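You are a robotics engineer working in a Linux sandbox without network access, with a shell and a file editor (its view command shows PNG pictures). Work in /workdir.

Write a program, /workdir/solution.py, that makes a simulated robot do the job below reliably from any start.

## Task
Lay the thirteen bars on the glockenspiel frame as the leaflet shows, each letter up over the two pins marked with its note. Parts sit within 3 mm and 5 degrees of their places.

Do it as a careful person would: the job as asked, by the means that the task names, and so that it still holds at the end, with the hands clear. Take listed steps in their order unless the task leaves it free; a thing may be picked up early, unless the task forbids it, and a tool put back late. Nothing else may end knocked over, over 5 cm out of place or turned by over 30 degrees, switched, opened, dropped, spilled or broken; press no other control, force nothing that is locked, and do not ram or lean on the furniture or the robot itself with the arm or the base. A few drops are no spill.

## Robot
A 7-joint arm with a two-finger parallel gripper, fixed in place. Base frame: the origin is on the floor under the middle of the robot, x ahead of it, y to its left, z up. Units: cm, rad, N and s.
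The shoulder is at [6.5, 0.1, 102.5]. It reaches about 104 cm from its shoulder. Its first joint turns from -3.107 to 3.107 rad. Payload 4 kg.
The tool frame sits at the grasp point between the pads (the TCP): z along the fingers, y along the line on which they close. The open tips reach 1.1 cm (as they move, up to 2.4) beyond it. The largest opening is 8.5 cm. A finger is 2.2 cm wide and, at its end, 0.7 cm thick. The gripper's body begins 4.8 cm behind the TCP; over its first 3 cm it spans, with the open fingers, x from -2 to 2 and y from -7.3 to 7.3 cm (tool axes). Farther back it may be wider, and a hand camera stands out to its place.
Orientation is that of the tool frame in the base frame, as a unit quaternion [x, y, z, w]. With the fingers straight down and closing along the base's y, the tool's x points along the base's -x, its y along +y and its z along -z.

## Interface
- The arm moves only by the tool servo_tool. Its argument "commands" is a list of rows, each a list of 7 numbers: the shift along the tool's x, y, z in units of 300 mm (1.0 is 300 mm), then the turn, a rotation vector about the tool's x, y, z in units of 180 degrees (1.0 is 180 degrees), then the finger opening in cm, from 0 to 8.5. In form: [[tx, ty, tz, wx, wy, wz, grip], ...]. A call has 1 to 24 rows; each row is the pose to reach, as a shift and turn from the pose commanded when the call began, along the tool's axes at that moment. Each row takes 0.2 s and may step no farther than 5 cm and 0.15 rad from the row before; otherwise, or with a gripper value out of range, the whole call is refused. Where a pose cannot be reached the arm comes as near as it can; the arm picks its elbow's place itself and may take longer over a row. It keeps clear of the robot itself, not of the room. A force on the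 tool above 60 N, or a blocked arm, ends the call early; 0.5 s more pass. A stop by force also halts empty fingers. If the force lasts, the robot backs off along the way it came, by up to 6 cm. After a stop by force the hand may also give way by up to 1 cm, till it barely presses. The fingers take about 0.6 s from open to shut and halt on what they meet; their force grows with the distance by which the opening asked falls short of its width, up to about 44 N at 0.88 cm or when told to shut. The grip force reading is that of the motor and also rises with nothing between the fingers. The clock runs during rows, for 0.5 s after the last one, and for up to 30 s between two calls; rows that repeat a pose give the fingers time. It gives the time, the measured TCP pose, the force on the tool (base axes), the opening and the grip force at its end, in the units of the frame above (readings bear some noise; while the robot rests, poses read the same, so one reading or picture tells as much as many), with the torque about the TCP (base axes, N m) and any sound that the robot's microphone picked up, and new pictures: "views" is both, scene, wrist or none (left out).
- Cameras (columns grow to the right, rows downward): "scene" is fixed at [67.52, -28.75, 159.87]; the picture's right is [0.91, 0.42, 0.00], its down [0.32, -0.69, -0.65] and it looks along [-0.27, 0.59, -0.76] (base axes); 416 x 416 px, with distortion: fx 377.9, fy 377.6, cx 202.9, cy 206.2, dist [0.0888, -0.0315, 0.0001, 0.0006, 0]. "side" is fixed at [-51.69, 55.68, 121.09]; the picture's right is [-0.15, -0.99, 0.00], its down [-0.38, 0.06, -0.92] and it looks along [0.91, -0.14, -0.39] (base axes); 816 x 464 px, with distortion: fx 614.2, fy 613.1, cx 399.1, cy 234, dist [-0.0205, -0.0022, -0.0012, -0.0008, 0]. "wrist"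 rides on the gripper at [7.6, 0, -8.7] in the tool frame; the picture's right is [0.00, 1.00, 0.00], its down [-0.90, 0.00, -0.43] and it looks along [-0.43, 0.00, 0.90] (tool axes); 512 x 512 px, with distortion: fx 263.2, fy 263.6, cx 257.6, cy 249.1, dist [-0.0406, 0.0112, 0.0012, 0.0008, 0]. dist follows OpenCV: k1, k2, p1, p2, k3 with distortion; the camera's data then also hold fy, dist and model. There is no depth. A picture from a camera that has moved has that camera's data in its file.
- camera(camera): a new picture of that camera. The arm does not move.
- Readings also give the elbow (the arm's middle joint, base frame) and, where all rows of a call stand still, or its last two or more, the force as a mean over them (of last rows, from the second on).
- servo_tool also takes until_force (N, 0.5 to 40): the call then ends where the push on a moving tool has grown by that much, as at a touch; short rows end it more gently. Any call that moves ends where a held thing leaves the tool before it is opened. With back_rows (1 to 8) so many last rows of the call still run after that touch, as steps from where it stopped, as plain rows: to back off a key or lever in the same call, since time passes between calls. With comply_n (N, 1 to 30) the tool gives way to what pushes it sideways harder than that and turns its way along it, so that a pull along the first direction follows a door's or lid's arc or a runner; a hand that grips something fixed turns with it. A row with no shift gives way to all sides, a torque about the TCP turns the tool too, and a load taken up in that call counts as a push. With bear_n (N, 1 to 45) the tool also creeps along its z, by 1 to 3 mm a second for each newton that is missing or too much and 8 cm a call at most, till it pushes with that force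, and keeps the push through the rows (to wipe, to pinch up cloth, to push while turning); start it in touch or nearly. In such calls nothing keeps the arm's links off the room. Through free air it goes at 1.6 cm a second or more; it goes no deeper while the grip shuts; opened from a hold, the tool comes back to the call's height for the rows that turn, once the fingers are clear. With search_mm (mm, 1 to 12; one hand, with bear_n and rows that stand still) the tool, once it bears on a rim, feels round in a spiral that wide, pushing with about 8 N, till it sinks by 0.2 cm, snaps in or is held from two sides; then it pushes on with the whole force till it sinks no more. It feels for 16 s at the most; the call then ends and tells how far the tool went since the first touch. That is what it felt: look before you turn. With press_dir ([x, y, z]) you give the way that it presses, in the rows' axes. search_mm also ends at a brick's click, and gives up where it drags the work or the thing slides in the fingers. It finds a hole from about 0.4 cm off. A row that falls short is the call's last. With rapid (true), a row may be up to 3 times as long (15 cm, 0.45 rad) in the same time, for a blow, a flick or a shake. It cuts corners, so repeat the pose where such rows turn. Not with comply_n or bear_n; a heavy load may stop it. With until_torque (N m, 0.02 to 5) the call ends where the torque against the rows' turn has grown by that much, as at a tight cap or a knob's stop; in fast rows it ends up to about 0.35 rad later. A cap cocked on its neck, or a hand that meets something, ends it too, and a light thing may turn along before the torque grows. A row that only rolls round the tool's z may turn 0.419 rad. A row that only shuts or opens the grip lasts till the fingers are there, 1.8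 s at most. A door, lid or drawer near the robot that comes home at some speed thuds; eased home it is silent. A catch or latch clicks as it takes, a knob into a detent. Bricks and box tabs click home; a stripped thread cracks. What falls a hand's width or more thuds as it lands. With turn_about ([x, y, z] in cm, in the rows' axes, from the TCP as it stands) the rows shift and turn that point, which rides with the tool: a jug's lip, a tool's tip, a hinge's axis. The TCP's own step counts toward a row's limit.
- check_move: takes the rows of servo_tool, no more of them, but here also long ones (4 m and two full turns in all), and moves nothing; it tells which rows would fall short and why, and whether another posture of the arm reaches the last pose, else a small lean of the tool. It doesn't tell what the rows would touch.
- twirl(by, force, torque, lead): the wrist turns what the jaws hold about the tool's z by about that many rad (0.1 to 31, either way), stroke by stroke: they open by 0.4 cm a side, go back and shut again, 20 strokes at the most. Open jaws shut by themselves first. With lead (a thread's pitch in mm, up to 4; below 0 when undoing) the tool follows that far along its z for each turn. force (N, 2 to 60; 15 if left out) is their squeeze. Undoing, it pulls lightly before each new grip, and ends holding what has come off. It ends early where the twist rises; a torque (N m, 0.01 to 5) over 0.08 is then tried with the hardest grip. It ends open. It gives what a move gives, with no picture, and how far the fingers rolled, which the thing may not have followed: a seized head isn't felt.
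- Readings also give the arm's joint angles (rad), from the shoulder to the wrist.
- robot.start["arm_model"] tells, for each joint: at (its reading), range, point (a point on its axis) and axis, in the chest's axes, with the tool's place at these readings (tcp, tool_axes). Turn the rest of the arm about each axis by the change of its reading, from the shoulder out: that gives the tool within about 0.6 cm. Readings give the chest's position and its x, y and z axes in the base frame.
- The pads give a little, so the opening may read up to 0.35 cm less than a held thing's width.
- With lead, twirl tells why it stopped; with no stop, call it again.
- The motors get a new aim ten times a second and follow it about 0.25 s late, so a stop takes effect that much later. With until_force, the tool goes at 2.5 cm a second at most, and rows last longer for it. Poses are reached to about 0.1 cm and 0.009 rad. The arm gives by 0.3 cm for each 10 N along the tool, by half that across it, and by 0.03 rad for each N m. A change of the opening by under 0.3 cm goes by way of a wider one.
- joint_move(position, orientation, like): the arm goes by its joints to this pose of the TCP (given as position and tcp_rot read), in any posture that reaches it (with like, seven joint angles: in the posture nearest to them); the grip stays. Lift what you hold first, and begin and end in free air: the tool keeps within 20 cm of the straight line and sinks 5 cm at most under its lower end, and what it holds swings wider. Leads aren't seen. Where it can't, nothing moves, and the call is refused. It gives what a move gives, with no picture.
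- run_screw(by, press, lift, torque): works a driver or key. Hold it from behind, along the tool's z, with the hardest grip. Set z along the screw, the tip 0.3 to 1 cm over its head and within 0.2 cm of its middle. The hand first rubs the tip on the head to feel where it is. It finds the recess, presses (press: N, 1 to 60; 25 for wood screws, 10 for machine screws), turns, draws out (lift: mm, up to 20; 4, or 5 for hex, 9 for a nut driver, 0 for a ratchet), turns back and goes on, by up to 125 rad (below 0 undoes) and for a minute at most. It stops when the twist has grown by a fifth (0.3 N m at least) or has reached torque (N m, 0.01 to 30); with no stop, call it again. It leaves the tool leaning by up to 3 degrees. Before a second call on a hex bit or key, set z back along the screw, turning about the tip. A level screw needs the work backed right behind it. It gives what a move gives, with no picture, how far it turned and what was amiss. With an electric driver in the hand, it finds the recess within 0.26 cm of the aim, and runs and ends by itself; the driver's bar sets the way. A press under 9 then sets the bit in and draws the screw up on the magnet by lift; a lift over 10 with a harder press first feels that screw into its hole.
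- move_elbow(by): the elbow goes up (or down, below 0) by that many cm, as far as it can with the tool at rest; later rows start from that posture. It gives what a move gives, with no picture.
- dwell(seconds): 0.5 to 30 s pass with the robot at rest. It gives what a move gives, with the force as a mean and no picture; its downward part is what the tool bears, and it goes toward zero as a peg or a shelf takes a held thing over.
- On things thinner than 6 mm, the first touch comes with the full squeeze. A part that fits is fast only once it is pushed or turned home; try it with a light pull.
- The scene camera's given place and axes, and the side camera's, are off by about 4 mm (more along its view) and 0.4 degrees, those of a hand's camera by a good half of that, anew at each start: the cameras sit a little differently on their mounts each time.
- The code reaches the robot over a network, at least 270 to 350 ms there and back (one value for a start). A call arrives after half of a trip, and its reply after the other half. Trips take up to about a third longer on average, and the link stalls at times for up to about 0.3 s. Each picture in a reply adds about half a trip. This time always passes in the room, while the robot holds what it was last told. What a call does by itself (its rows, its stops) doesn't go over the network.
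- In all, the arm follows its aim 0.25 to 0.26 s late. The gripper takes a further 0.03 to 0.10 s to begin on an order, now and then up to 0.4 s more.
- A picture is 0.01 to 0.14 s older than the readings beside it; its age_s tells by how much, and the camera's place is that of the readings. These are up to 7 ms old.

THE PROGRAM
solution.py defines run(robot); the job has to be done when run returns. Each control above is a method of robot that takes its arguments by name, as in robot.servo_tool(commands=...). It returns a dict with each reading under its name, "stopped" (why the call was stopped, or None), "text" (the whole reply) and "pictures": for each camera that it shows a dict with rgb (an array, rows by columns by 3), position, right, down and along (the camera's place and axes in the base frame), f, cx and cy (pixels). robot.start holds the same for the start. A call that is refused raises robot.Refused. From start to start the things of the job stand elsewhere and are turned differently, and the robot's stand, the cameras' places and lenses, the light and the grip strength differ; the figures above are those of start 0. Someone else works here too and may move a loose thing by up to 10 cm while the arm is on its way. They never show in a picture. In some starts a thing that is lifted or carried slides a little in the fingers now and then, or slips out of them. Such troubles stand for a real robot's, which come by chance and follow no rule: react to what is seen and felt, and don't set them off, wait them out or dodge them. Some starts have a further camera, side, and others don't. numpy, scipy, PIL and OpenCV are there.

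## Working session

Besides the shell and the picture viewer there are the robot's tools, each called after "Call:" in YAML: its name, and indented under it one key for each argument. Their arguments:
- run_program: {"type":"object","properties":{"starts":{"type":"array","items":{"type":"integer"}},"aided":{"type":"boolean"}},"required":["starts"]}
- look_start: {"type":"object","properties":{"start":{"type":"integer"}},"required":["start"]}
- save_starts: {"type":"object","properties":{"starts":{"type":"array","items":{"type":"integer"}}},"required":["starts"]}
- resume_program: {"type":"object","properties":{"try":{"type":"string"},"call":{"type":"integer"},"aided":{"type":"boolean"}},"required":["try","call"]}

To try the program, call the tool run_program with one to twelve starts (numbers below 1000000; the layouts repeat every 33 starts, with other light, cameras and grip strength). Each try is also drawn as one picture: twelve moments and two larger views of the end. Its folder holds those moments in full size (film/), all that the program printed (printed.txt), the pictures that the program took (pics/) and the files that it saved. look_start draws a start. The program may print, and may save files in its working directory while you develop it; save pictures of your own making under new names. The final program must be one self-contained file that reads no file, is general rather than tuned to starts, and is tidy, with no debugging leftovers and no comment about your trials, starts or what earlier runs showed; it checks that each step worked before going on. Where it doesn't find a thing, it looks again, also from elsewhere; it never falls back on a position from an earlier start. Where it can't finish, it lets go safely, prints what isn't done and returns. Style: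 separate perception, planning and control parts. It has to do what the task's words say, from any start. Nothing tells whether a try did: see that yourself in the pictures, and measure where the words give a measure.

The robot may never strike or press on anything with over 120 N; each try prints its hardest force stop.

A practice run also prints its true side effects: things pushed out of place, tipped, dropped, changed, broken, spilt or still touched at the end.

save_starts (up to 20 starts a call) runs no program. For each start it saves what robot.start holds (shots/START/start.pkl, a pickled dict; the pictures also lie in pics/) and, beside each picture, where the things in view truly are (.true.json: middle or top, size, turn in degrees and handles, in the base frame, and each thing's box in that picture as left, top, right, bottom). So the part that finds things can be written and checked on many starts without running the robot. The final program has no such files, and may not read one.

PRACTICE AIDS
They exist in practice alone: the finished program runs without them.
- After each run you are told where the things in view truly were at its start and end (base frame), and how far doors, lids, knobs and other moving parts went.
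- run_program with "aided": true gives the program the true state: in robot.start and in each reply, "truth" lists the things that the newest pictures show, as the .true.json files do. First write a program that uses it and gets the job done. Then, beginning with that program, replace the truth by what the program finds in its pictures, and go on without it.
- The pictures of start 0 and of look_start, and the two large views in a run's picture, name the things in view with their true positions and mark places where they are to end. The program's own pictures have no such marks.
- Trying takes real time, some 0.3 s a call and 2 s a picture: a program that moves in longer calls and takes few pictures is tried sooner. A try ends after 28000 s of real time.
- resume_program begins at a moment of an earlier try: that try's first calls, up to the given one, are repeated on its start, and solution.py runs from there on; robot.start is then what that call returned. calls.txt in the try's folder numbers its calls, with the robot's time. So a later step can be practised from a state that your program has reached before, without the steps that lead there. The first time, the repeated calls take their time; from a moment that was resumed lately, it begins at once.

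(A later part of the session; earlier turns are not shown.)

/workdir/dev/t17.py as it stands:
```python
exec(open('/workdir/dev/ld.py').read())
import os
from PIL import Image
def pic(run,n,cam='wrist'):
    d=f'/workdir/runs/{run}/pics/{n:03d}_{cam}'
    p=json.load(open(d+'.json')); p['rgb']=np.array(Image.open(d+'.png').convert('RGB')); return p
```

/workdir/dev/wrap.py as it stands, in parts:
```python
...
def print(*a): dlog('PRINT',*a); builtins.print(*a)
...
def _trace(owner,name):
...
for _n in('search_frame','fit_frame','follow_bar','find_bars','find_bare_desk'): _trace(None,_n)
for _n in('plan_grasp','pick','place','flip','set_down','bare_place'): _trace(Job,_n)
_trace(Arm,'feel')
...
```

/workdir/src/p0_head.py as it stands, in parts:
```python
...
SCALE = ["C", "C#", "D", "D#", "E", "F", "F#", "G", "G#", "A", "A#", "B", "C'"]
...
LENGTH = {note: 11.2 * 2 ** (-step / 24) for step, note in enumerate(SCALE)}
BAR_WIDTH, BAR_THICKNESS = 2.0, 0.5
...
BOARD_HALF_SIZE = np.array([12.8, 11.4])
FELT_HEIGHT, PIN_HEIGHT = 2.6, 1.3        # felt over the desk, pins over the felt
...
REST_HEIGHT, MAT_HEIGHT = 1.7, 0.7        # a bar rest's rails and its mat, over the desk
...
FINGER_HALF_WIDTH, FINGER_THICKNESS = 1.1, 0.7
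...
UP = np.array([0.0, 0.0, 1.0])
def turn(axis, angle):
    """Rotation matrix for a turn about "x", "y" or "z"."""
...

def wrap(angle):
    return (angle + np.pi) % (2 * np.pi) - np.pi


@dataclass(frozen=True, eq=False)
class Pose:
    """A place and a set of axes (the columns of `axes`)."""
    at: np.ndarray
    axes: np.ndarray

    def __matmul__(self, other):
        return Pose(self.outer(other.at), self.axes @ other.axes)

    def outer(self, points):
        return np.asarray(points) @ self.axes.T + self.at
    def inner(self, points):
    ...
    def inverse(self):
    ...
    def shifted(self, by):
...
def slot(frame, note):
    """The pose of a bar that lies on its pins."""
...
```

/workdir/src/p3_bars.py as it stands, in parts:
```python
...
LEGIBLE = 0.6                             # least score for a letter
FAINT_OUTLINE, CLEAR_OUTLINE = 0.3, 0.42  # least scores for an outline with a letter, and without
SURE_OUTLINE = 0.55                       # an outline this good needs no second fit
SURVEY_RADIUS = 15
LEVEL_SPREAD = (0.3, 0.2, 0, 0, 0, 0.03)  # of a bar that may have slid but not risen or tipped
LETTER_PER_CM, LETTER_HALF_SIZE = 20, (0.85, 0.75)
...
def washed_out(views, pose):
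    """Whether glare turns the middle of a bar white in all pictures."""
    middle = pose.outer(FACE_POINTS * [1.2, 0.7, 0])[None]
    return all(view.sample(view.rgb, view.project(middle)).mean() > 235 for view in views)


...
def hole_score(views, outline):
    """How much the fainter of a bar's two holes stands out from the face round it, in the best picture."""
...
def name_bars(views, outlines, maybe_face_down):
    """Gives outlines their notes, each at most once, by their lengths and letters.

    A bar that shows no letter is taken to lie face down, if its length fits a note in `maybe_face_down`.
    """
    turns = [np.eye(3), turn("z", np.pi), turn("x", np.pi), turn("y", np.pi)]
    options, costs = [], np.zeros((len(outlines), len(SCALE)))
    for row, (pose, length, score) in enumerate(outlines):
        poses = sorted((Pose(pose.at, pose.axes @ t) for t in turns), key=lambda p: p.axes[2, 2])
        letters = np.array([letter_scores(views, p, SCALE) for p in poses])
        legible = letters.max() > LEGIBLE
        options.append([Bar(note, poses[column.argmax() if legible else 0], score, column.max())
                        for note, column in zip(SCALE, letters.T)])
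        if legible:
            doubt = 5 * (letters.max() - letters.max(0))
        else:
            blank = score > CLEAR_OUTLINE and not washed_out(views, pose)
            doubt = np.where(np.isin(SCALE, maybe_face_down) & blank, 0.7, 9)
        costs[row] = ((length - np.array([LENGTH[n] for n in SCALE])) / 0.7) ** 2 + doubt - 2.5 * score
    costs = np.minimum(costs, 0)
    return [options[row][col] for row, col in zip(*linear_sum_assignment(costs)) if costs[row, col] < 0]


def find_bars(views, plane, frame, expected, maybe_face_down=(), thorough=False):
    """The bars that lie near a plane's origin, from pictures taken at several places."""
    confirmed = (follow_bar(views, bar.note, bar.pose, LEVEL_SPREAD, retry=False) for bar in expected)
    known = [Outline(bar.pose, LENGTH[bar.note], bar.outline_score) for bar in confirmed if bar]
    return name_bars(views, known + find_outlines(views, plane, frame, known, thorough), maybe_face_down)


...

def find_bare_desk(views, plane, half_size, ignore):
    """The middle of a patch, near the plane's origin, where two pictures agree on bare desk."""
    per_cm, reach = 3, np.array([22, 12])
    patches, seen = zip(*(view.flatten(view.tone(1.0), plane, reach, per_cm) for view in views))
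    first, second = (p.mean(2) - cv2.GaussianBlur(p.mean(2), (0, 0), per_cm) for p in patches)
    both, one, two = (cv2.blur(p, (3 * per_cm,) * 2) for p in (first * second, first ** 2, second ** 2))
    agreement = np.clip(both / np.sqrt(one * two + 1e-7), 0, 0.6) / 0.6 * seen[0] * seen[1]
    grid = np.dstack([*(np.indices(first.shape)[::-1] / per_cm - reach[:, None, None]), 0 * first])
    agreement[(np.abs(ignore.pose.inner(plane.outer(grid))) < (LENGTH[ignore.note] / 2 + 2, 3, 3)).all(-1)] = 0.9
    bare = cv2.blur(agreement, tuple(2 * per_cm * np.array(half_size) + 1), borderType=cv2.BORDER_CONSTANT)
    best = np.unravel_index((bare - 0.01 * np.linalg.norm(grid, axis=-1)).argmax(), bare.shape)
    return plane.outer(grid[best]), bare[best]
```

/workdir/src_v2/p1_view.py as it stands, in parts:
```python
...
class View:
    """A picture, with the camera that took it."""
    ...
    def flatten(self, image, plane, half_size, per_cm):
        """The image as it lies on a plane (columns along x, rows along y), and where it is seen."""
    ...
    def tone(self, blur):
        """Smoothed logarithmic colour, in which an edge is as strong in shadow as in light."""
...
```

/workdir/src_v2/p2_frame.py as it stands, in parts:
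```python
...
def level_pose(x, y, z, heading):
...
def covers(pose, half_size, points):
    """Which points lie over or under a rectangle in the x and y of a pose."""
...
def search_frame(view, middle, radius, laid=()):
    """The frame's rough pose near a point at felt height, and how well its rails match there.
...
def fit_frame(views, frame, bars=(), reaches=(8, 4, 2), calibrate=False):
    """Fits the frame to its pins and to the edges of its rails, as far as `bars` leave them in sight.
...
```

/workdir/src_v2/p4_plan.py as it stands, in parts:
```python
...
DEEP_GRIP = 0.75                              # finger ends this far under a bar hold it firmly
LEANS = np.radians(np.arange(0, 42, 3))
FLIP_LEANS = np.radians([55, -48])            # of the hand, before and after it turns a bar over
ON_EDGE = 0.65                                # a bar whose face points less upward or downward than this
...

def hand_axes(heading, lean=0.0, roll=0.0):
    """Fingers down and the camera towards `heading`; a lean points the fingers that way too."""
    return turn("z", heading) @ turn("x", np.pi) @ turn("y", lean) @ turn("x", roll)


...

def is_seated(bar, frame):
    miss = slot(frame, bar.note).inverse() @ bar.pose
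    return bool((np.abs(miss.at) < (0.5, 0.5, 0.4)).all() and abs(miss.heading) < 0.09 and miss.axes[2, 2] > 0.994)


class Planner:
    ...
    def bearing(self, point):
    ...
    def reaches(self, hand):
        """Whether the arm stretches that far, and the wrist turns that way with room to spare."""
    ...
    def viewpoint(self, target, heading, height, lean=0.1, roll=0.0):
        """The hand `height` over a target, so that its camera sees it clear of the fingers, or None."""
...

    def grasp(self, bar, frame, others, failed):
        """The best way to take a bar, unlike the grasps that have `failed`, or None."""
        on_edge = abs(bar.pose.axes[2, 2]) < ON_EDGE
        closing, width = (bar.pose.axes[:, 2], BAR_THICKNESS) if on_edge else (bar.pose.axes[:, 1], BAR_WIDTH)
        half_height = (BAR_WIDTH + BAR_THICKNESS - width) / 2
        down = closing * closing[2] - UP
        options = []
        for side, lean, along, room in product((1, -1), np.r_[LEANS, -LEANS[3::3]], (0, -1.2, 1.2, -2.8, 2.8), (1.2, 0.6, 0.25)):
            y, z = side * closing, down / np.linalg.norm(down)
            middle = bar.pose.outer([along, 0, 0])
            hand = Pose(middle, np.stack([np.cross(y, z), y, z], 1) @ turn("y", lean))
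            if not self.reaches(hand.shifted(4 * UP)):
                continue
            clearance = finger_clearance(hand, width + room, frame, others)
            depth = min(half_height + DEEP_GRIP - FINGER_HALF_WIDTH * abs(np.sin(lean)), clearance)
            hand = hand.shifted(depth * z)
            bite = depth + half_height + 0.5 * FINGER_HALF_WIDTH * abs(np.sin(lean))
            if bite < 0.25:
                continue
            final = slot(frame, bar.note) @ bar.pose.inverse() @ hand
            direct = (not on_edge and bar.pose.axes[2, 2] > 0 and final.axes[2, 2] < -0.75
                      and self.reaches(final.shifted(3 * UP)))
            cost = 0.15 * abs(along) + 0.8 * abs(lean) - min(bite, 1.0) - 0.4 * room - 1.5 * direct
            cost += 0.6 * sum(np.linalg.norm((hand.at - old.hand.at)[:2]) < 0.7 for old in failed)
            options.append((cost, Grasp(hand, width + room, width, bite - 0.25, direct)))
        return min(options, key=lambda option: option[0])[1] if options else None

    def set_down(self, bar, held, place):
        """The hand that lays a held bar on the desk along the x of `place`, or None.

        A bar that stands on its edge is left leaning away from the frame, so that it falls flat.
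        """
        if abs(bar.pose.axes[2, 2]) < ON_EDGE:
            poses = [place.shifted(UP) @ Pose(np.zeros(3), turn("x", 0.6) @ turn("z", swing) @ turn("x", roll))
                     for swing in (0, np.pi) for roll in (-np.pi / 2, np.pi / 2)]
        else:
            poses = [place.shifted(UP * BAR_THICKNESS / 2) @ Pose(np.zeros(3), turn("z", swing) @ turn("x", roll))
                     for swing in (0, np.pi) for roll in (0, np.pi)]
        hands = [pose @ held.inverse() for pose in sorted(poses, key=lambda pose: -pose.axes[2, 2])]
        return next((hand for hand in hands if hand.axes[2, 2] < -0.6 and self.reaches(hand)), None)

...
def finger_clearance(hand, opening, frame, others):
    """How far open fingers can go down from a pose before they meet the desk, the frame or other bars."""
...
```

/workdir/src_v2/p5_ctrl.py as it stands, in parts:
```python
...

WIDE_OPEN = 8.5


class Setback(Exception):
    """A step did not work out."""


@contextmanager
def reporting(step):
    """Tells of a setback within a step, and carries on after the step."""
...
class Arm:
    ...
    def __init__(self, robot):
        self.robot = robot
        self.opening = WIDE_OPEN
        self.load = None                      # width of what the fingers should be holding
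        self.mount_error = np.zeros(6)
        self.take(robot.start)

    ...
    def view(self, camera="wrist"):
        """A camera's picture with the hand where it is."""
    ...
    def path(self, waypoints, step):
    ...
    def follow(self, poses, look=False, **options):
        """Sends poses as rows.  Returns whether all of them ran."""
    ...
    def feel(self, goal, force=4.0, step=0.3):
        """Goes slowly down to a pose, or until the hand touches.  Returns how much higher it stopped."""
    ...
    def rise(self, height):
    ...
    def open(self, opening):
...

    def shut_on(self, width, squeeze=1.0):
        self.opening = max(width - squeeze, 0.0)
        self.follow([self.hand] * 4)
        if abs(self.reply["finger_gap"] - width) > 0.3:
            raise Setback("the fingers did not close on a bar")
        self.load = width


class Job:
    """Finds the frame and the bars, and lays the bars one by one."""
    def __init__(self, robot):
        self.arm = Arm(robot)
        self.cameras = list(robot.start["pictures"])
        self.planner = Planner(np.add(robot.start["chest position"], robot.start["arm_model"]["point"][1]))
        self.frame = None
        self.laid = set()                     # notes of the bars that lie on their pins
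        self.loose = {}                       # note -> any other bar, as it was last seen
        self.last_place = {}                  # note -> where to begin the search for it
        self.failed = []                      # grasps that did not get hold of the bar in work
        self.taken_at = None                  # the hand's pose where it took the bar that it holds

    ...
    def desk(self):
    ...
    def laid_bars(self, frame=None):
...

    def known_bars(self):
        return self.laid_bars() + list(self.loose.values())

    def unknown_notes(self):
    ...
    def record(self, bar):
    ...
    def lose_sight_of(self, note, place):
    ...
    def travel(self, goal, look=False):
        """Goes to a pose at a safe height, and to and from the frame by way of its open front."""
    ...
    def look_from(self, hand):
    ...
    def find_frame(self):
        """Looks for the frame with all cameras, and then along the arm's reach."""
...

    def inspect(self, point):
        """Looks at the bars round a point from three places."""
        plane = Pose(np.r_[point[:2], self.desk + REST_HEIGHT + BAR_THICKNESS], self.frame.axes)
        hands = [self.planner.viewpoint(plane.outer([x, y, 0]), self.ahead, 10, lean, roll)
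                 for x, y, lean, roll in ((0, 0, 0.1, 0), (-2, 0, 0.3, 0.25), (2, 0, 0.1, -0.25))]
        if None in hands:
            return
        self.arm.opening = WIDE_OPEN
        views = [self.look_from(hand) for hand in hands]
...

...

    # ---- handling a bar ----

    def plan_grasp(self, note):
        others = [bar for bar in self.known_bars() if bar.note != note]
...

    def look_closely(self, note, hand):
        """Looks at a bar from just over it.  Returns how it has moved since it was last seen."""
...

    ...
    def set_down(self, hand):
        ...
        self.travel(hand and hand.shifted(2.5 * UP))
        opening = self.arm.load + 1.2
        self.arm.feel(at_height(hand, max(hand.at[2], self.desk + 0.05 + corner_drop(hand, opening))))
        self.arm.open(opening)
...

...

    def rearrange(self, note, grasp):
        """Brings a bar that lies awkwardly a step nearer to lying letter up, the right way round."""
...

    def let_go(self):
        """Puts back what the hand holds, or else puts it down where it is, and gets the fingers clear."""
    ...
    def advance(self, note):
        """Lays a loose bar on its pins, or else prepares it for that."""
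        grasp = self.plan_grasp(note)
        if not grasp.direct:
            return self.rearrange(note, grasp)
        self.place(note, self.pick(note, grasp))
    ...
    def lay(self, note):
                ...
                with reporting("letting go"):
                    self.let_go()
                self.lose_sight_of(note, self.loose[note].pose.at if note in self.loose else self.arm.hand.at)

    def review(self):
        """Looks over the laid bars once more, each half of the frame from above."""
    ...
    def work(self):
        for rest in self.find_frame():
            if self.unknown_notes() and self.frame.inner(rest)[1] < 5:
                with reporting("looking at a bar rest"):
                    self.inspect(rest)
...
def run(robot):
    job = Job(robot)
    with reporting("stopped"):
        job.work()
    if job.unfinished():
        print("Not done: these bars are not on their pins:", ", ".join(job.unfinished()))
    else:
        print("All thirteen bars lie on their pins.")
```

```bash
cd /workdir; python - <<'E'
def sub(s,a,b):
    assert s.count(a)==1,(s.count(a),a)
    return s.replace(a,b)
s=open('src/p3_bars.py').read()
s=sub(s,'''FAINT_OUTLINE, CLEAR_OUTLINE = 0.3, 0.42  # least scores for an outline with a letter, and without
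SURE_OUTLINE = 0.55                       # an outline this good needs no second fit
''','''CLEAR_HOLES = 0.15                        # least score for the holes of a bar that shows no letter
FAINT_OUTLINE, CLEAR_OUTLINE, SURE_OUTLINE = 0.3, 0.42, 0.55
''')
s=sub(s,'''    for row, (pose, length, score) in enumerate(outlines):
''','''    for row, outline in enumerate(outlines):
        pose, length, score = outline
''')
s=sub(s,"blank = score > CLEAR_OUTLINE and not washed_out(views, pose)","blank = hole_score(views, outline) > CLEAR_HOLES and not washed_out(views, pose)")
s=sub(s,"def find_bars(views, plane, frame, expected, maybe_face_down=(), thorough=False):","def find_bars(views, plane, frame, expected, maybe_face_down, thorough):")
a=s.index('def find_bare_desk(')
s=s[:a]+'''def find_bare_desk(views, plane, half_size, frame, bar, others):
    """The middle of a patch, near the plane's origin, where two pictures agree on desk that is bare but for a bar."""
    per_cm, reach = 3, np.array([22, 12])
    patches, seen = zip(*(view.flatten(view.tone(1.0).mean(2), plane, reach, per_cm) for view in views))
    first, second = (patch - cv2.GaussianBlur(patch, (0, 0), per_cm) for patch in patches)
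    both, one, two = (cv2.blur(p, (3 * per_cm,) * 2) for p in (first * second, first ** 2, second ** 2))
    glare = np.maximum(*patches) > np.log(WHITE + 20)
    agreement = np.maximum(np.clip(both / np.sqrt(one * two + 1e-7) / 0.6, 0, 1), 0.7 * glare) * seen[0] * seen[1]
    offsets = np.dstack([*(np.indices(first.shape)[::-1] / per_cm - reach[:, None, None]), 0 * first])
    points = plane.outer(offsets)
    agreement[covers(bar.pose, (LENGTH[bar.note] / 2 + 2, 3), points)] = 0.9
    agreement[covers(frame, BOARD_HALF_SIZE + 0.5, points)] = -1
    for other in others:
        agreement[covers(other.pose, (LENGTH[other.note] / 2 + 1, 2), points)] = -1
    bare = cv2.blur(agreement, tuple(2 * per_cm * np.array(half_size) + 1), borderType=cv2.BORDER_CONSTANT)
    best = np.unravel_index((bare - 0.01 * np.linalg.norm(offsets, axis=-1)).argmax(), bare.shape)
    return points[best], bare[best]
'''
s=sub(s,".mean() > 235 for view",".mean() > WHITE for view")
s=sub(s,"SURVEY_RADIUS = 15\n","WHITE = 235                               # brighter pixels have lost their detail\nSURVEY_RADIUS = 15\n")
open('src/p3_bars.py','w').write(s)

s=open('src/p4_plan.py').read()
a=s.index('@dataclass(frozen=True, eq=False)\nclass Grasp'); b=s.index('def hand_axes')
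s=s[:a]+'''@dataclass(frozen=True, eq=False)
class Grasp:
    hand: Pose
    opening: float
    width: float | None                       # between the shut fingers; unknown if they meet the bar askew
    spare: float                              # the grip still holds if the hand stops this much higher
    direct: bool                              # the bar can go from this grip straight to its pins


'''+s[b:]
a=s.index('    def grasp(self'); b=s.index('    def set_down(self')
s=s[:a]+'''    def grasp(self, bar, frame, others, failed):
        """The best way to take a bar, unlike the grasps that have `failed`, or None."""
        square = bar.pose.axes[:, 2 if abs(bar.pose.axes[2, 2]) < ON_EDGE else 1]
        closings = [square] + ([unit(np.cross(UP, bar.pose.axes[:, 0]))] if abs(square[2]) > 0.2 else [])
        options = []
        for closing, side, lean, along in product(closings, (1, -1), np.r_[LEANS, -LEANS[3::3]], GRASP_PLACES):
            y, z = side * closing, unit(closing * closing[2] - UP)
            width, height = np.abs([y, z] @ bar.pose.axes[:, 1:]) @ [BAR_WIDTH, BAR_THICKNESS]
            middle = Pose(bar.pose.outer([along, 0, 0]), np.stack([np.cross(y, z), y, z], 1) @ turn("y", lean))
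            if not self.reaches(middle.shifted(4 * UP)):
                continue
            corner = FINGER_HALF_WIDTH * abs(np.sin(lean))
            for room in GRASP_ROOMS:
                depth = min(height / 2 + DEEP_GRIP - corner, finger_clearance(middle, width + room, frame, others))
                hand, bite = middle.shifted(depth * z), depth + (height + corner) / 2
                if bite < LEAST_BITE:
                    continue
                final = slot(frame, bar.note) @ bar.pose.inverse() @ hand
                firm = closing is square
                direct = (firm and bar.pose.axes[2, 2] > ON_EDGE and final.axes[2, 2] < -0.75
                          and self.reaches(final.shifted(3 * UP)))
                cost = 0.15 * abs(along) + 0.8 * abs(lean) - min(bite, 1.0) - 0.4 * room - 0.5 * firm - 1.5 * direct
                cost += 0.6 * sum(np.linalg.norm((hand.at - old.hand.at)[:2]) < 0.7 for old in failed)
                options.append((cost, Grasp(hand, width + room, width if firm else None, bite - LEAST_BITE, direct)))
        return min(options, key=lambda option: option[0])[1] if options else None

    def drag(self, bar, frame):
        """The hand that presses on a bar, and the way to slide it: off the frame, or else towards the free desk."""
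        heading = min(bar.pose.heading, bar.pose.heading + np.pi,
                      key=lambda heading: abs(wrap(heading - self.bearing(bar.pose.at))))
        if covers(frame, BOARD_HALF_SIZE + 2.5, bar.pose.at):
            way = 2 * unit((bar.pose.at - frame.at) * [1, 1, 0])
        else:
            way = 3 * unit((staging_place(frame).at - bar.pose.at) * [1, 1, 0])
        return Pose(bar.pose.at, hand_axes(heading)), way

'''+s[b:]
s=sub(s,'''LEANS = np.radians''','''LEAST_BITE = 0.25                             # the fingers must get this far down a bar's sides
GRASP_PLACES = (0, -1.2, 1.2, -2.8, 2.8)      # along a bar, from its middle
GRASP_ROOMS = (1.2, 0.6, 0.25)                # by which the fingers may be wider than the bar
LEANS = np.radians''')
s=sub(s,'''def is_seated(''','''def staging_place(frame):
    """The desk in front of the frame."""
    return frame @ level_pose(0, -BOARD_HALF_SIZE[1] - 5, -FELT_HEIGHT, 0)


def is_seated(''')
open('src/p4_plan.py','w').write(s)

s=open('src/p0_head.py').read()
s=sub(s,'''def wrap(angle):''','''def unit(vector):
    return vector / (np.linalg.norm(vector) + 1e-9)


def wrap(angle):''')
open('src/p0_head.py','w').write(s)

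s=open('src/p5_ctrl.py').read()
s=sub(s,'''WIDE_OPEN = 8.5
''','''WIDE_OPEN = 8.5
TIME_LIMIT = 3000                             # s; no further search is begun after this
STEEP_VIEWS = [(0, 0.1, 0), (-2, 0.3, 0.25), (2, 0.1, -0.25)]      # aim to the right, lean, roll
SLANTED_VIEWS = [(0, 0.1, -0.5), (0, 0.1, 0.5), (0, 0.65, 0)]      # these show letters that glare hides from above
''')
s=sub(s,'''@contextmanager''','''class OutOfTime(Exception):
    """The job has taken too long to go on with it."""


@contextmanager''')
s=sub(s,'''    def shut_on(self, width, squeeze=1.0):
        self.opening = max(width - squeeze, 0.0)
        self.follow([self.hand] * 4)
        if abs(self.reply["finger_gap"] - width) > 0.3:
            raise Setback("the fingers did not close on a bar")
        self.load = width
''','''    def shut_on(self, width, squeeze=1.0):
        """Grips a bar that is so wide between the fingers, or with None one that may sit anyhow."""
        least, most = (width, width) if width else (BAR_THICKNESS, BAR_WIDTH)
        self.opening = max(least - squeeze, 0.0)
        self.follow([self.hand] * 4)
        if not least - 0.3 < self.reply["finger_gap"] < most + 0.3:
            raise Setback("the fingers did not close on a bar")
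        self.load = least
''')
s=sub(s,"# width of what the fingers should be holding","# least width of what the fingers should be holding")
a=s.index('    def inspect(self'); b=s.index('    # ---- handling a bar')
s=s[:a]+'''    def inspect(self, point, thorough=False):
        """Looks at the bars round a point; if thorough, also for those that lie tilted, face down or in glare."""
        plane = Pose(np.r_[point[:2], self.desk + REST_HEIGHT + BAR_THICKNESS], self.frame.axes)
        hands = [self.planner.viewpoint(plane.outer([x, 0, 0]), self.ahead, 10, lean, roll)
                 for x, lean, roll in STEEP_VIEWS + SLANTED_VIEWS * thorough]
        hands = [hand for hand in hands if hand]
        if len(hands) < 3:
            return
        self.arm.opening = WIDE_OPEN
        views = [self.look_from(hand) for hand in hands]
        expected = [bar for bar in self.known_bars() if covers(plane, SURVEY_RADIUS + 5, bar.pose.at)]
        maybe_face_down = self.unknown_notes() if thorough else []
        for bar in find_bars(views, plane, self.frame, expected, maybe_face_down, thorough):
            self.record(bar)

    def search(self, note):
        """Looks for a bar where it was last, or else on the bar rests, and then all along the desk."""
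        places = [self.frame.outer([x, y, 0]) for x in (0, -22, 22, -42, 42) for y in (-13, 0)]
        if note in self.last_place:
            x, y, _ = self.frame.inner(self.last_place[note])
            last = self.frame.outer([x, min(y, 5), 0])
            places = [last] + sorted(places, key=lambda place: np.linalg.norm(place - last))
        else:
            places = self.rests + places
        for place in places:
            if self.arm.reply["clock"] > TIME_LIMIT:
                raise OutOfTime
            with reporting(f"looking for {note}"):
                self.inspect(place, thorough=True)
            if note not in self.unknown_notes():
                return True
        return False

    def bare_place(self, bar):
        """A place on the desk, in front of the frame if that is free, with room to turn a bar."""
        plane = staging_place(self.frame)
        self.arm.opening = WIDE_OPEN
        views = [self.look_from(self.planner.viewpoint(plane.outer([x, -2, 0]), self.ahead, 13)) for x in (-3, 3)]
        place, bareness = find_bare_desk(views, plane, (10, 4), self.frame, bar, self.known_bars(but=bar.note))
        if bareness < 0.5:
            raise Setback("there is no bare place on the desk")
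        return Pose(place, plane.axes)

'''+s[b:]
s=sub(s,'''    def known_bars(self):
        return self.laid_bars() + list(self.loose.values())
''','''    def known_bars(self, but=None):
        return [bar for bar in (*self.laid_bars(), *self.loose.values()) if bar.note != but]
''')
a=s.index('    def plan_grasp(self'); b=s.index('    def look_closely')
s=s[:a]+s[b:]
s=sub(s,"opening = self.arm.load + 1.2\n","opening = self.arm.reply[\"finger_gap\"] + 1.2\n")
s=sub(s,'''    def rearrange(self''','''    def drag(self, note):
        """Slides a bar that the fingers cannot get round, by pressing on it."""
        hand, way = self.planner.drag(self.loose[note], self.frame)
        self.arm.opening, self.failed = 0.0, []
        self.travel(hand.shifted(2.5 * UP))
        self.arm.feel(hand)
        self.arm.follow(self.arm.path([self.arm.hand.shifted(way)], 0.25), bear_n=5)
        self.arm.rise(self.carry_height)
        self.lose_sight_of(note, hand.at + way)

    def rearrange(self''')
s=sub(s,'''        grasp = self.plan_grasp(note)
        if not grasp.direct:
''','''        grasp = self.planner.grasp(self.loose[note], self.frame, self.known_bars(but=note), self.failed)
        if grasp is None or len(self.failed) >= 3:
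            return self.drag(note)
        if not grasp.direct:
''')
s=sub(s,'''        for rest in self.find_frame():
            if self.unknown_notes() and self.frame.inner(rest)[1] < 5:
''','''        self.rests = [rest for rest in self.find_frame() if self.frame.inner(rest)[1] < 5]
        for rest in self.rests:
            if self.unknown_notes():
''')
s=sub(s,'''                break
        self.let_go()
        self.arm.rise(self.desk + 15)
''','''                break

    def withdraw(self):
        if self.frame:
            self.let_go()
            self.arm.rise(self.desk + 15)
''')
s=sub(s,'''        self.laid = set()  ''','''        self.rests = []                       # the middles of the bar rests
        self.laid = set()  ''')
s=sub(s,'''    with reporting("stopped"):
        job.work()
''','''    try:
        job.work()
    except (Setback, OutOfTime) as reason:
        print("Stopped:", reason)
    with reporting("withdrawing"):
        job.withdraw()
''')
s=sub(s,"raise OutOfTime\n",'raise OutOfTime("the search has taken too long")\n')
open('src/p5_ctrl.py','w').write(s)

s=open('dev/wrap.py').read()
s=s.replace("for _n in('plan_grasp','pick','place','flip','set_down','bare_place'): _trace(Job,_n)","for _n in('pick','place','flip','set_down','bare_place','drag'): _trace(Job,_n)\n_trace(Planner,'grasp')\nTIME_LIMIT=1300")
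open('dev/wrap.py','w').write(s)
E
dev/build.sh wrap; grep -n "self.frame, score = max" -B8 -A5 src/p5_ctrl.py
```

```text
1352 solution.py
181-        """Looks for the frame with all cameras, and then along the arm's reach."""
182-        middle = np.r_[self.planner.shoulder[:2], USUAL_DESK_HEIGHT + FELT_HEIGHT]
183-        start = self.planner.bearing(self.arm.hand.at)
184-        for bearing in [None] + [start + swing for swing in (0, -0.6, 0.6, -1.2, 1.2)]:
185-            if bearing is not None:
186-                point = middle + turn("z", bearing) @ [40, 0, 25]
187-                self.arm.move(Pose(point, hand_axes(bearing, 0.3)), look=True)
188-            views = [self.arm.view(camera) for camera in self.cameras]
189:            self.frame, score = max((search_frame(view, middle, 90) for view in views), key=lambda found: found[1])
190-            if score > 0.45 and self.measure_frame():
191-                return find_rests(views, self.frame.shifted((MAT_HEIGHT - FELT_HEIGHT) * UP), 55)
192-        raise Setback("the frame is nowhere to be seen")
193-
194-    def measure_frame(self):Traceback (most recent call last):
  File "<stdin>", line 89, in <module>
  File "<stdin>", line 2, in sub
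AssertionError: (2, 'LEANS = np.radians')
```

```bash
cd /workdir; python - <<'E'
def sub(s,a,b):
    assert s.count(a)==1,(s.count(a),a)
    return s.replace(a,b)
s=open('src/p4_plan.py').read()
a=s.index('@dataclass(frozen=True, eq=False)\nclass Grasp'); b=s.index('def hand_axes')
s=s[:a]+'''@dataclass(frozen=True, eq=False)
class Grasp:
    hand: Pose
    opening: float
    width: float | None                       # between the shut fingers; unknown if they meet the bar askew
    spare: float                              # the grip still holds if the hand stops this much higher
    direct: bool                              # the bar can go from this grip straight to its pins


'''+s[b:]
a=s.index('    def grasp(self'); b=s.index('    def set_down(self')
s=s[:a]+'''    def grasp(self, bar, frame, others, failed):
        """The best way to take a bar, unlike the grasps that have `failed`, or None."""
        square = bar.pose.axes[:, 2 if abs(bar.pose.axes[2, 2]) < ON_EDGE else 1]
        closings = [square] + ([unit(np.cross(UP, bar.pose.axes[:, 0]))] if abs(square[2]) > 0.2 else [])
        options = []
        for closing, side, lean, along in product(closings, (1, -1), np.r_[LEANS, -LEANS[3::3]], GRASP_PLACES):
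            y, z = side * closing, unit(closing * closing[2] - UP)
            width, height = np.abs([y, z] @ bar.pose.axes[:, 1:]) @ [BAR_WIDTH, BAR_THICKNESS]
            middle = Pose(bar.pose.outer([along, 0, 0]), np.stack([np.cross(y, z), y, z], 1) @ turn("y", lean))
            if not self.reaches(middle.shifted(4 * UP)):
                continue
            corner = FINGER_HALF_WIDTH * abs(np.sin(lean))
            for room in GRASP_ROOMS:
                depth = min(height / 2 + DEEP_GRIP - corner, finger_clearance(middle, width + room, frame, others))
                hand, bite = middle.shifted(depth * z), depth + (height + corner) / 2
                if bite < LEAST_BITE:
                    continue
                final = slot(frame, bar.note) @ bar.pose.inverse() @ hand
                firm = closing is square
                direct = (firm and bar.pose.axes[2, 2] > ON_EDGE and final.axes[2, 2] < -0.75
                          and self.reaches(final.shifted(3 * UP)))
                cost = 0.15 * abs(along) + 0.8 * abs(lean) - min(bite, 1.0) - 0.4 * room - 0.5 * firm - 1.5 * direct
                cost += 0.6 * sum(np.linalg.norm((hand.at - old.hand.at)[:2]) < 0.7 for old in failed)
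                options.append((cost, Grasp(hand, width + room, width if firm else None, bite - LEAST_BITE, direct)))
        return min(options, key=lambda option: option[0])[1] if options else None

    def drag(self, bar, frame):
        """The hand that presses on a bar, and the way to slide it: off the frame, or else towards the free desk."""
        heading = min(bar.pose.heading, bar.pose.heading + np.pi,
                      key=lambda heading: abs(wrap(heading - self.bearing(bar.pose.at))))
        if covers(frame, BOARD_HALF_SIZE + 2.5, bar.pose.at):
            way = 2 * unit((bar.pose.at - frame.at) * [1, 1, 0])
        else:
            way = 3 * unit((staging_place(frame).at - bar.pose.at) * [1, 1, 0])
        return Pose(bar.pose.at, hand_axes(heading)), way

'''+s[b:]
s=sub(s,'''\nLEANS = np.radians''','''
LEAST_BITE = 0.25                             # the fingers must get this far down a bar's sides
GRASP_PLACES = (0, -1.2, 1.2, -2.8, 2.8)      # along a bar, from its middle
GRASP_ROOMS = (1.2, 0.6, 0.25)                # by which the fingers may be wider than the bar
LEANS = np.radians''')
s=sub(s,'''def is_seated(''','''def staging_place(frame):
    """The desk in front of the frame."""
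    return frame @ level_pose(0, -BOARD_HALF_SIZE[1] - 5, -FELT_HEIGHT, 0)


def is_seated(''')
p4=s

s=open('src/p0_head.py').read()
s=sub(s,'''def wrap(angle):''','''def unit(vector):
    return vector / (np.linalg.norm(vector) + 1e-9)


def wrap(angle):''')
p0=s

s=open('src/p5_ctrl.py').read()
s=sub(s,'''WIDE_OPEN = 8.5
''','''WIDE_OPEN = 8.5
TIME_LIMIT = 3000                             # s; no further search is begun after this
STEEP_VIEWS = [(0, 0.1, 0), (-2, 0.3, 0.25), (2, 0.1, -0.25)]      # aim to the right, lean, roll
SLANTED_VIEWS = [(0, 0.1, -0.5), (0, 0.1, 0.5), (0, 0.65, 0)]      # these show letters that glare hides from above
''')
s=sub(s,'''@contextmanager''','''class OutOfTime(Exception):
    """The job has taken too long to go on with it."""


@contextmanager''')
s=sub(s,'''    def shut_on(self, width, squeeze=1.0):
        self.opening = max(width - squeeze, 0.0)
        self.follow([self.hand] * 4)
        if abs(self.reply["finger_gap"] - width) > 0.3:
            raise Setback("the fingers did not close on a bar")
        self.load = width
''','''    def shut_on(self, width, squeeze=1.0):
        """Grips a bar that is so wide between the fingers, or with None one that may sit anyhow."""
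        least, most = (width, width) if width else (BAR_THICKNESS, BAR_WIDTH)
        self.opening = max(least - squeeze, 0.0)
        self.follow([self.hand] * 4)
        if not least - 0.3 < self.reply["finger_gap"] < most + 0.3:
            raise Setback("the fingers did not close on a bar")
        self.load = least
''')
s=sub(s,"# width of what the fingers should be holding","# least width of what the fingers should be holding")
a=s.index('    def inspect(self'); b=s.index('    # ---- handling a bar')
s=s[:a]+'''    def inspect(self, point, thorough=False):
        """Looks at the bars round a point; if thorough, also for those that lie tilted, face down or in glare."""
        plane = Pose(np.r_[point[:2], self.desk + REST_HEIGHT + BAR_THICKNESS], self.frame.axes)
        hands = [self.planner.viewpoint(plane.outer([x, 0, 0]), self.ahead, 10, lean, roll)
                 for x, lean, roll in STEEP_VIEWS + SLANTED_VIEWS * thorough]
        hands = [hand for hand in hands if hand]
        if len(hands) < 3:
            return
        self.arm.opening = WIDE_OPEN
        views = [self.look_from(hand) for hand in hands]
        expected = [bar for bar in self.known_bars() if covers(plane, SURVEY_RADIUS + 5, bar.pose.at)]
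        maybe_face_down = self.unknown_notes() if thorough else []
        for bar in find_bars(views, plane, self.frame, expected, maybe_face_down, thorough):
            self.record(bar)

    def search(self, note):
        """Looks for a bar where it was last, or else on the bar rests, and then all along the desk."""
        places = [self.frame.outer([x, y, 0]) for x in (0, -22, 22, -42, 42) for y in (-13, 0)]
        if note in self.last_place:
            x, y, _ = self.frame.inner(self.last_place[note])
            last = self.frame.outer([x, min(y, 5), 0])
            places = [last] + sorted(places, key=lambda place: np.linalg.norm(place - last))
        else:
            places = self.rests + places
        for place in places:
            if self.arm.reply["clock"] > TIME_LIMIT:
                raise OutOfTime("the search has taken too long")
            with reporting(f"looking for {note}"):
                self.inspect(place, thorough=True)
            if note not in self.unknown_notes():
                return True
        return False

    def bare_place(self, bar):
        """A place on the desk, in front of the frame if that is free, with room to turn a bar."""
        plane = staging_place(self.frame)
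        self.arm.opening = WIDE_OPEN
        views = [self.look_from(self.planner.viewpoint(plane.outer([x, -2, 0]), self.ahead, 13)) for x in (-3, 3)]
        place, bareness = find_bare_desk(views, plane, (10, 4), self.frame, bar, self.known_bars(but=bar.note))
        if bareness < 0.5:
            raise Setback("there is no bare place on the desk")
        return Pose(place, plane.axes)

'''+s[b:]
s=sub(s,'''    def known_bars(self):
        return self.laid_bars() + list(self.loose.values())
''','''    def known_bars(self, but=None):
        return [bar for bar in (*self.laid_bars(), *self.loose.values()) if bar.note != but]
''')
a=s.index('    def plan_grasp(self'); b=s.index('    def look_closely')
s=s[:a]+s[b:]
s=sub(s,"opening = self.arm.load + 1.2\n","opening = self.arm.reply[\"finger_gap\"] + 1.2\n")
s=sub(s,'''    def rearrange(self''','''    def drag(self, note):
        """Slides a bar that the fingers cannot get round, by pressing on it."""
        hand, way = self.planner.drag(self.loose[note], self.frame)
        self.arm.opening, self.failed = 0.0, []
        self.travel(hand.shifted(2.5 * UP))
        self.arm.feel(hand)
        self.arm.follow(self.arm.path([self.arm.hand.shifted(way)], 0.25), bear_n=5)
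        self.arm.rise(self.carry_height)
        self.lose_sight_of(note, hand.at + way)

    def rearrange(self''')
s=sub(s,'''        grasp = self.plan_grasp(note)
        if not grasp.direct:
''','''        grasp = self.planner.grasp(self.loose[note], self.frame, self.known_bars(but=note), self.failed)
        if grasp is None or len(self.failed) >= 3:
            return self.drag(note)
        if not grasp.direct:
''')
s=sub(s,'''        for rest in self.find_frame():
            if self.unknown_notes() and self.frame.inner(rest)[1] < 5:
''','''        self.rests = [rest for rest in self.find_frame() if self.frame.inner(rest)[1] < 5]
        for rest in self.rests:
            if self.unknown_notes():
''')
s=sub(s,'''                break
        self.let_go()
        self.arm.rise(self.desk + 15)
''','''                break

    def withdraw(self):
        if self.frame:
            self.let_go()
            self.arm.rise(self.desk + 15)
''')
s=sub(s,'''        self.laid = set()  ''','''        self.rests = []                       # the middles of the bar rests
        self.laid = set()  ''')
s=sub(s,'''    with reporting("stopped"):
        job.work()
''','''    try:
        job.work()
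    except (Setback, OutOfTime) as reason:
        print("Stopped:", reason)
    with reporting("withdrawing"):
        job.withdraw()
''')
open('src/p5_ctrl.py','w').write(s); open('src/p4_plan.py','w').write(p4); open('src/p0_head.py','w').write(p0)

s=open('dev/wrap.py').read()
s=sub(s,"for _n in('plan_grasp','pick','place','flip','set_down','bare_place'): _trace(Job,_n)","for _n in('pick','place','flip','set_down','bare_place','drag'): _trace(Job,_n)\n_trace(Planner,'grasp')\nTIME_LIMIT=1200")
open('dev/wrap.py','w').write(s)
E
dev/build.sh wrap; cat > /tmp/a.py <<'E'
exec(open('/workdir/dev/t17.py').read())
R='015_start41'
def V(n): return View(pic(R,n),8.5)
vs=[V(n) for n in (3,4,5,7,8)]
fr,sc=search_frame(vs[0],np.array([49.5,35.3,78.6]),14); fr=fit_frame(vs[:1],fr,reaches=(10,6,3))[0]
fr,m,ag=fit_frame(vs,fr,reaches=(12,8,4,2,2),calibrate=True); print(fr.at,m,ag)
def V(n): return View(pic(R,n),8.5,m)
for g,c,th in (((10,11,13),(33,-10),False),((14,16,17),(-31,-12),False),((10,11,13,21,22,20),(33,-10),True),((14,16,17,23,70),(-31,-12),True)):
    pl=Pose(fr.outer([*c,-0.4]),fr.axes); t=time.process_time()
    bars=find_bars([V(n) for n in g],pl,fr,[],SCALE if th else [],th)
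    print(g,'%.0fs'%(time.process_time()-t),[(b.note,round(float(b.pose.axes[2,2]),1),round(float(b.outline_score),2),round(float(b.letter_score),2)) for b in bars])
E
OMP_NUM_THREADS=1 python /tmp/a.py
```

```text
1404 solution.py
[49.496 35.441 78.56 ] [ 0.084  0.038  0.082  0.003 -0.002  0.003] 0.9462465245597775
(10, 11, 13) 4s [('D', 1.0, 0.69, 0.86), ('A', 1.0, 0.61, 0.71), ('G#', 1.0, 0.57, 0.77), ('D#', 1.0, 0.53, 0.78)]
(14, 16, 17) 6s [('C', 1.0, 0.63, 0.78), ('C#', 1.0, 0.61, 0.77), ('E', 1.0, 0.55, 0.83), ('A#', 1.0, 0.49, 0.74)]
(10, 11, 13, 21, 22, 20) 20s [('D', 1.0, 0.69, 0.83), ('F', 1.0, 0.64, 0.77), ('B', 1.0, 0.64, 0.85), ('A', 1.0, 0.62, 0.71), ('G#', 1.0, 0.56, 0.87), ('D#', 1.0, 0.55, 0.79)]
(14, 16, 17, 23, 70) 17s [('C', 1.0, 0.61, 0.81), ('F#', 1.0, 0.59, 0.63), ('E', 1.0, 0.57, 0.82), ('G', 1.0, 0.56, 0.8), ('A#', 1.0, 0.53, 0.77), ('C#', 1.0, 0.47, 0.9)]
```

Call:
run_program:
  starts: [41]
  aided: true

```text
start 41: the program ran to its end; ended at 1251 s after 333 calls; force stops 0; side effects: none; picture: runs/018_start41/film.png
truly, at the start (base frame, cm): natural note bar middle [12.6, 52.2, 77.9], turned -45.0 degrees; sharp note bar middle [18.7, 46.9, 77.9], turned -44.0 degrees; natural note bar middle [73.6, -5.2, 77.9], turned -37.0 degrees; sharp note bar middle [58.3, 5.8, 77.9], turned -35.0 degrees; natural note bar middle [6.9, 57.9, 77.9], turned -45.0 degrees; natural note bar middle [62.4, 3.4, 77.9], turned -38.0 degrees; sharp note bar middle [24.4, 41.1, 77.9], turned -42.0 degrees; natural note bar middle [15.8, 49.6, 77.9], turned -41.0 degrees; sharp note bar middle [69.9, -2.4, 77.9], turned -40.0 degrees; natural note bar middle [54.6, 8.6, 77.9], turned -38.0 degrees; sharp note bar middle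 [9.9, 55.1, 77.9], turned -42.0 degrees; natural note bar middle [66.1, 0.5, 77.9], turned -35.0 degrees; natural note bar middle [21.5, 43.9, 77.9], turned -45.0 degrees; glockenspiel frame middle [49.5, 35.3, 77.9], turned -45.0 degrees; drive pedal footswitch middle [67.8, 23.2, 80.6], slid to -0.0 (shut 0.0, open 0.2); glockenspiel leaflet middle [61.2, 55.5, 89.3], turned -45.0 degrees
truly, at the end (base frame, cm): natural note bar middle [38.0, 38.8, 78.8], turned -45.0 degrees; sharp note bar middle [47.2, 45.7, 78.8], turned -45.0 degrees; natural note bar middle [40.2, 36.9, 78.8], turned -45.0 degrees; sharp note bar middle [49.1, 43.4, 78.8], turned -45.0 degrees; natural note bar middle [42.4, 35.1, 78.8], turned -45.0 degrees; natural note bar middle [44.6, 33.2, 78.8], turned -45.0 degrees; sharp note bar middle [52.7, 39.1, 78.8], turned -45.0 degrees; natural note bar middle [46.9, 31.3, 78.8], turned -45.0 degrees; sharp note bar middle [54.6, 36.9, 78.8], turned -45.0 degrees; natural note bar middle [49.2, 29.3, 78.8], turned -45.0 degrees; sharp note bar middle [56.6, 34.6, 78.8], turned -45.0 degrees; natural note bar middle [51.4, 27.4, 78.8], turned -44.0 degrees; natural note bar middle [53.5, 25.5, 78.8], turned -45.0 degrees; glockenspiel frame middle [49.3, 35.6, 77.9], turned -45.0 degrees; drive pedal footswitch middle [67.8, 23.2, 80.6], slid to -0.0 (shut 0.0, open 0.2); drive pedal middle [70.4, 25.8, 77.8], turned -45.0 degrees
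truly, parts that move: drive pedal footswitch slides from 0 (shut) to 2 (open) mm: -0 at the start, -0 to -0 on the way, -0 at the end; drive gain knob turns from 0 (shut) to 270 (open) degrees: 135 at the start, 135 to 135 on the way, 135 at the end; echo pedal footswitch slides from 0 (shut) to 2 (open) mm: -0 at the start, -0 to -0 on the way, -0 at the end; metronome switch turns from -12 (shut) to 12 (open) degrees: -12 at the start, -12 to -12 on the way, -12 at the end; tempo dial turns from 0 (shut) to 270 (open) degrees: 67.5 at the start, 67.5 to 67.5 on the way, 67.5 at the end
looking for F#: the robot refused: row 1 steps farther than a row can; nothing moved
looking for F#: the hand did not arrive: out of reach
F#: the fingers did not close on a bar
F#: the fingers did not close on a bar
B: the hand did not arrive: out of reach
C': the fingers did not close on a bar
Stopped: the search has taken too long
Not done: these bars are not on their pins: C'
```

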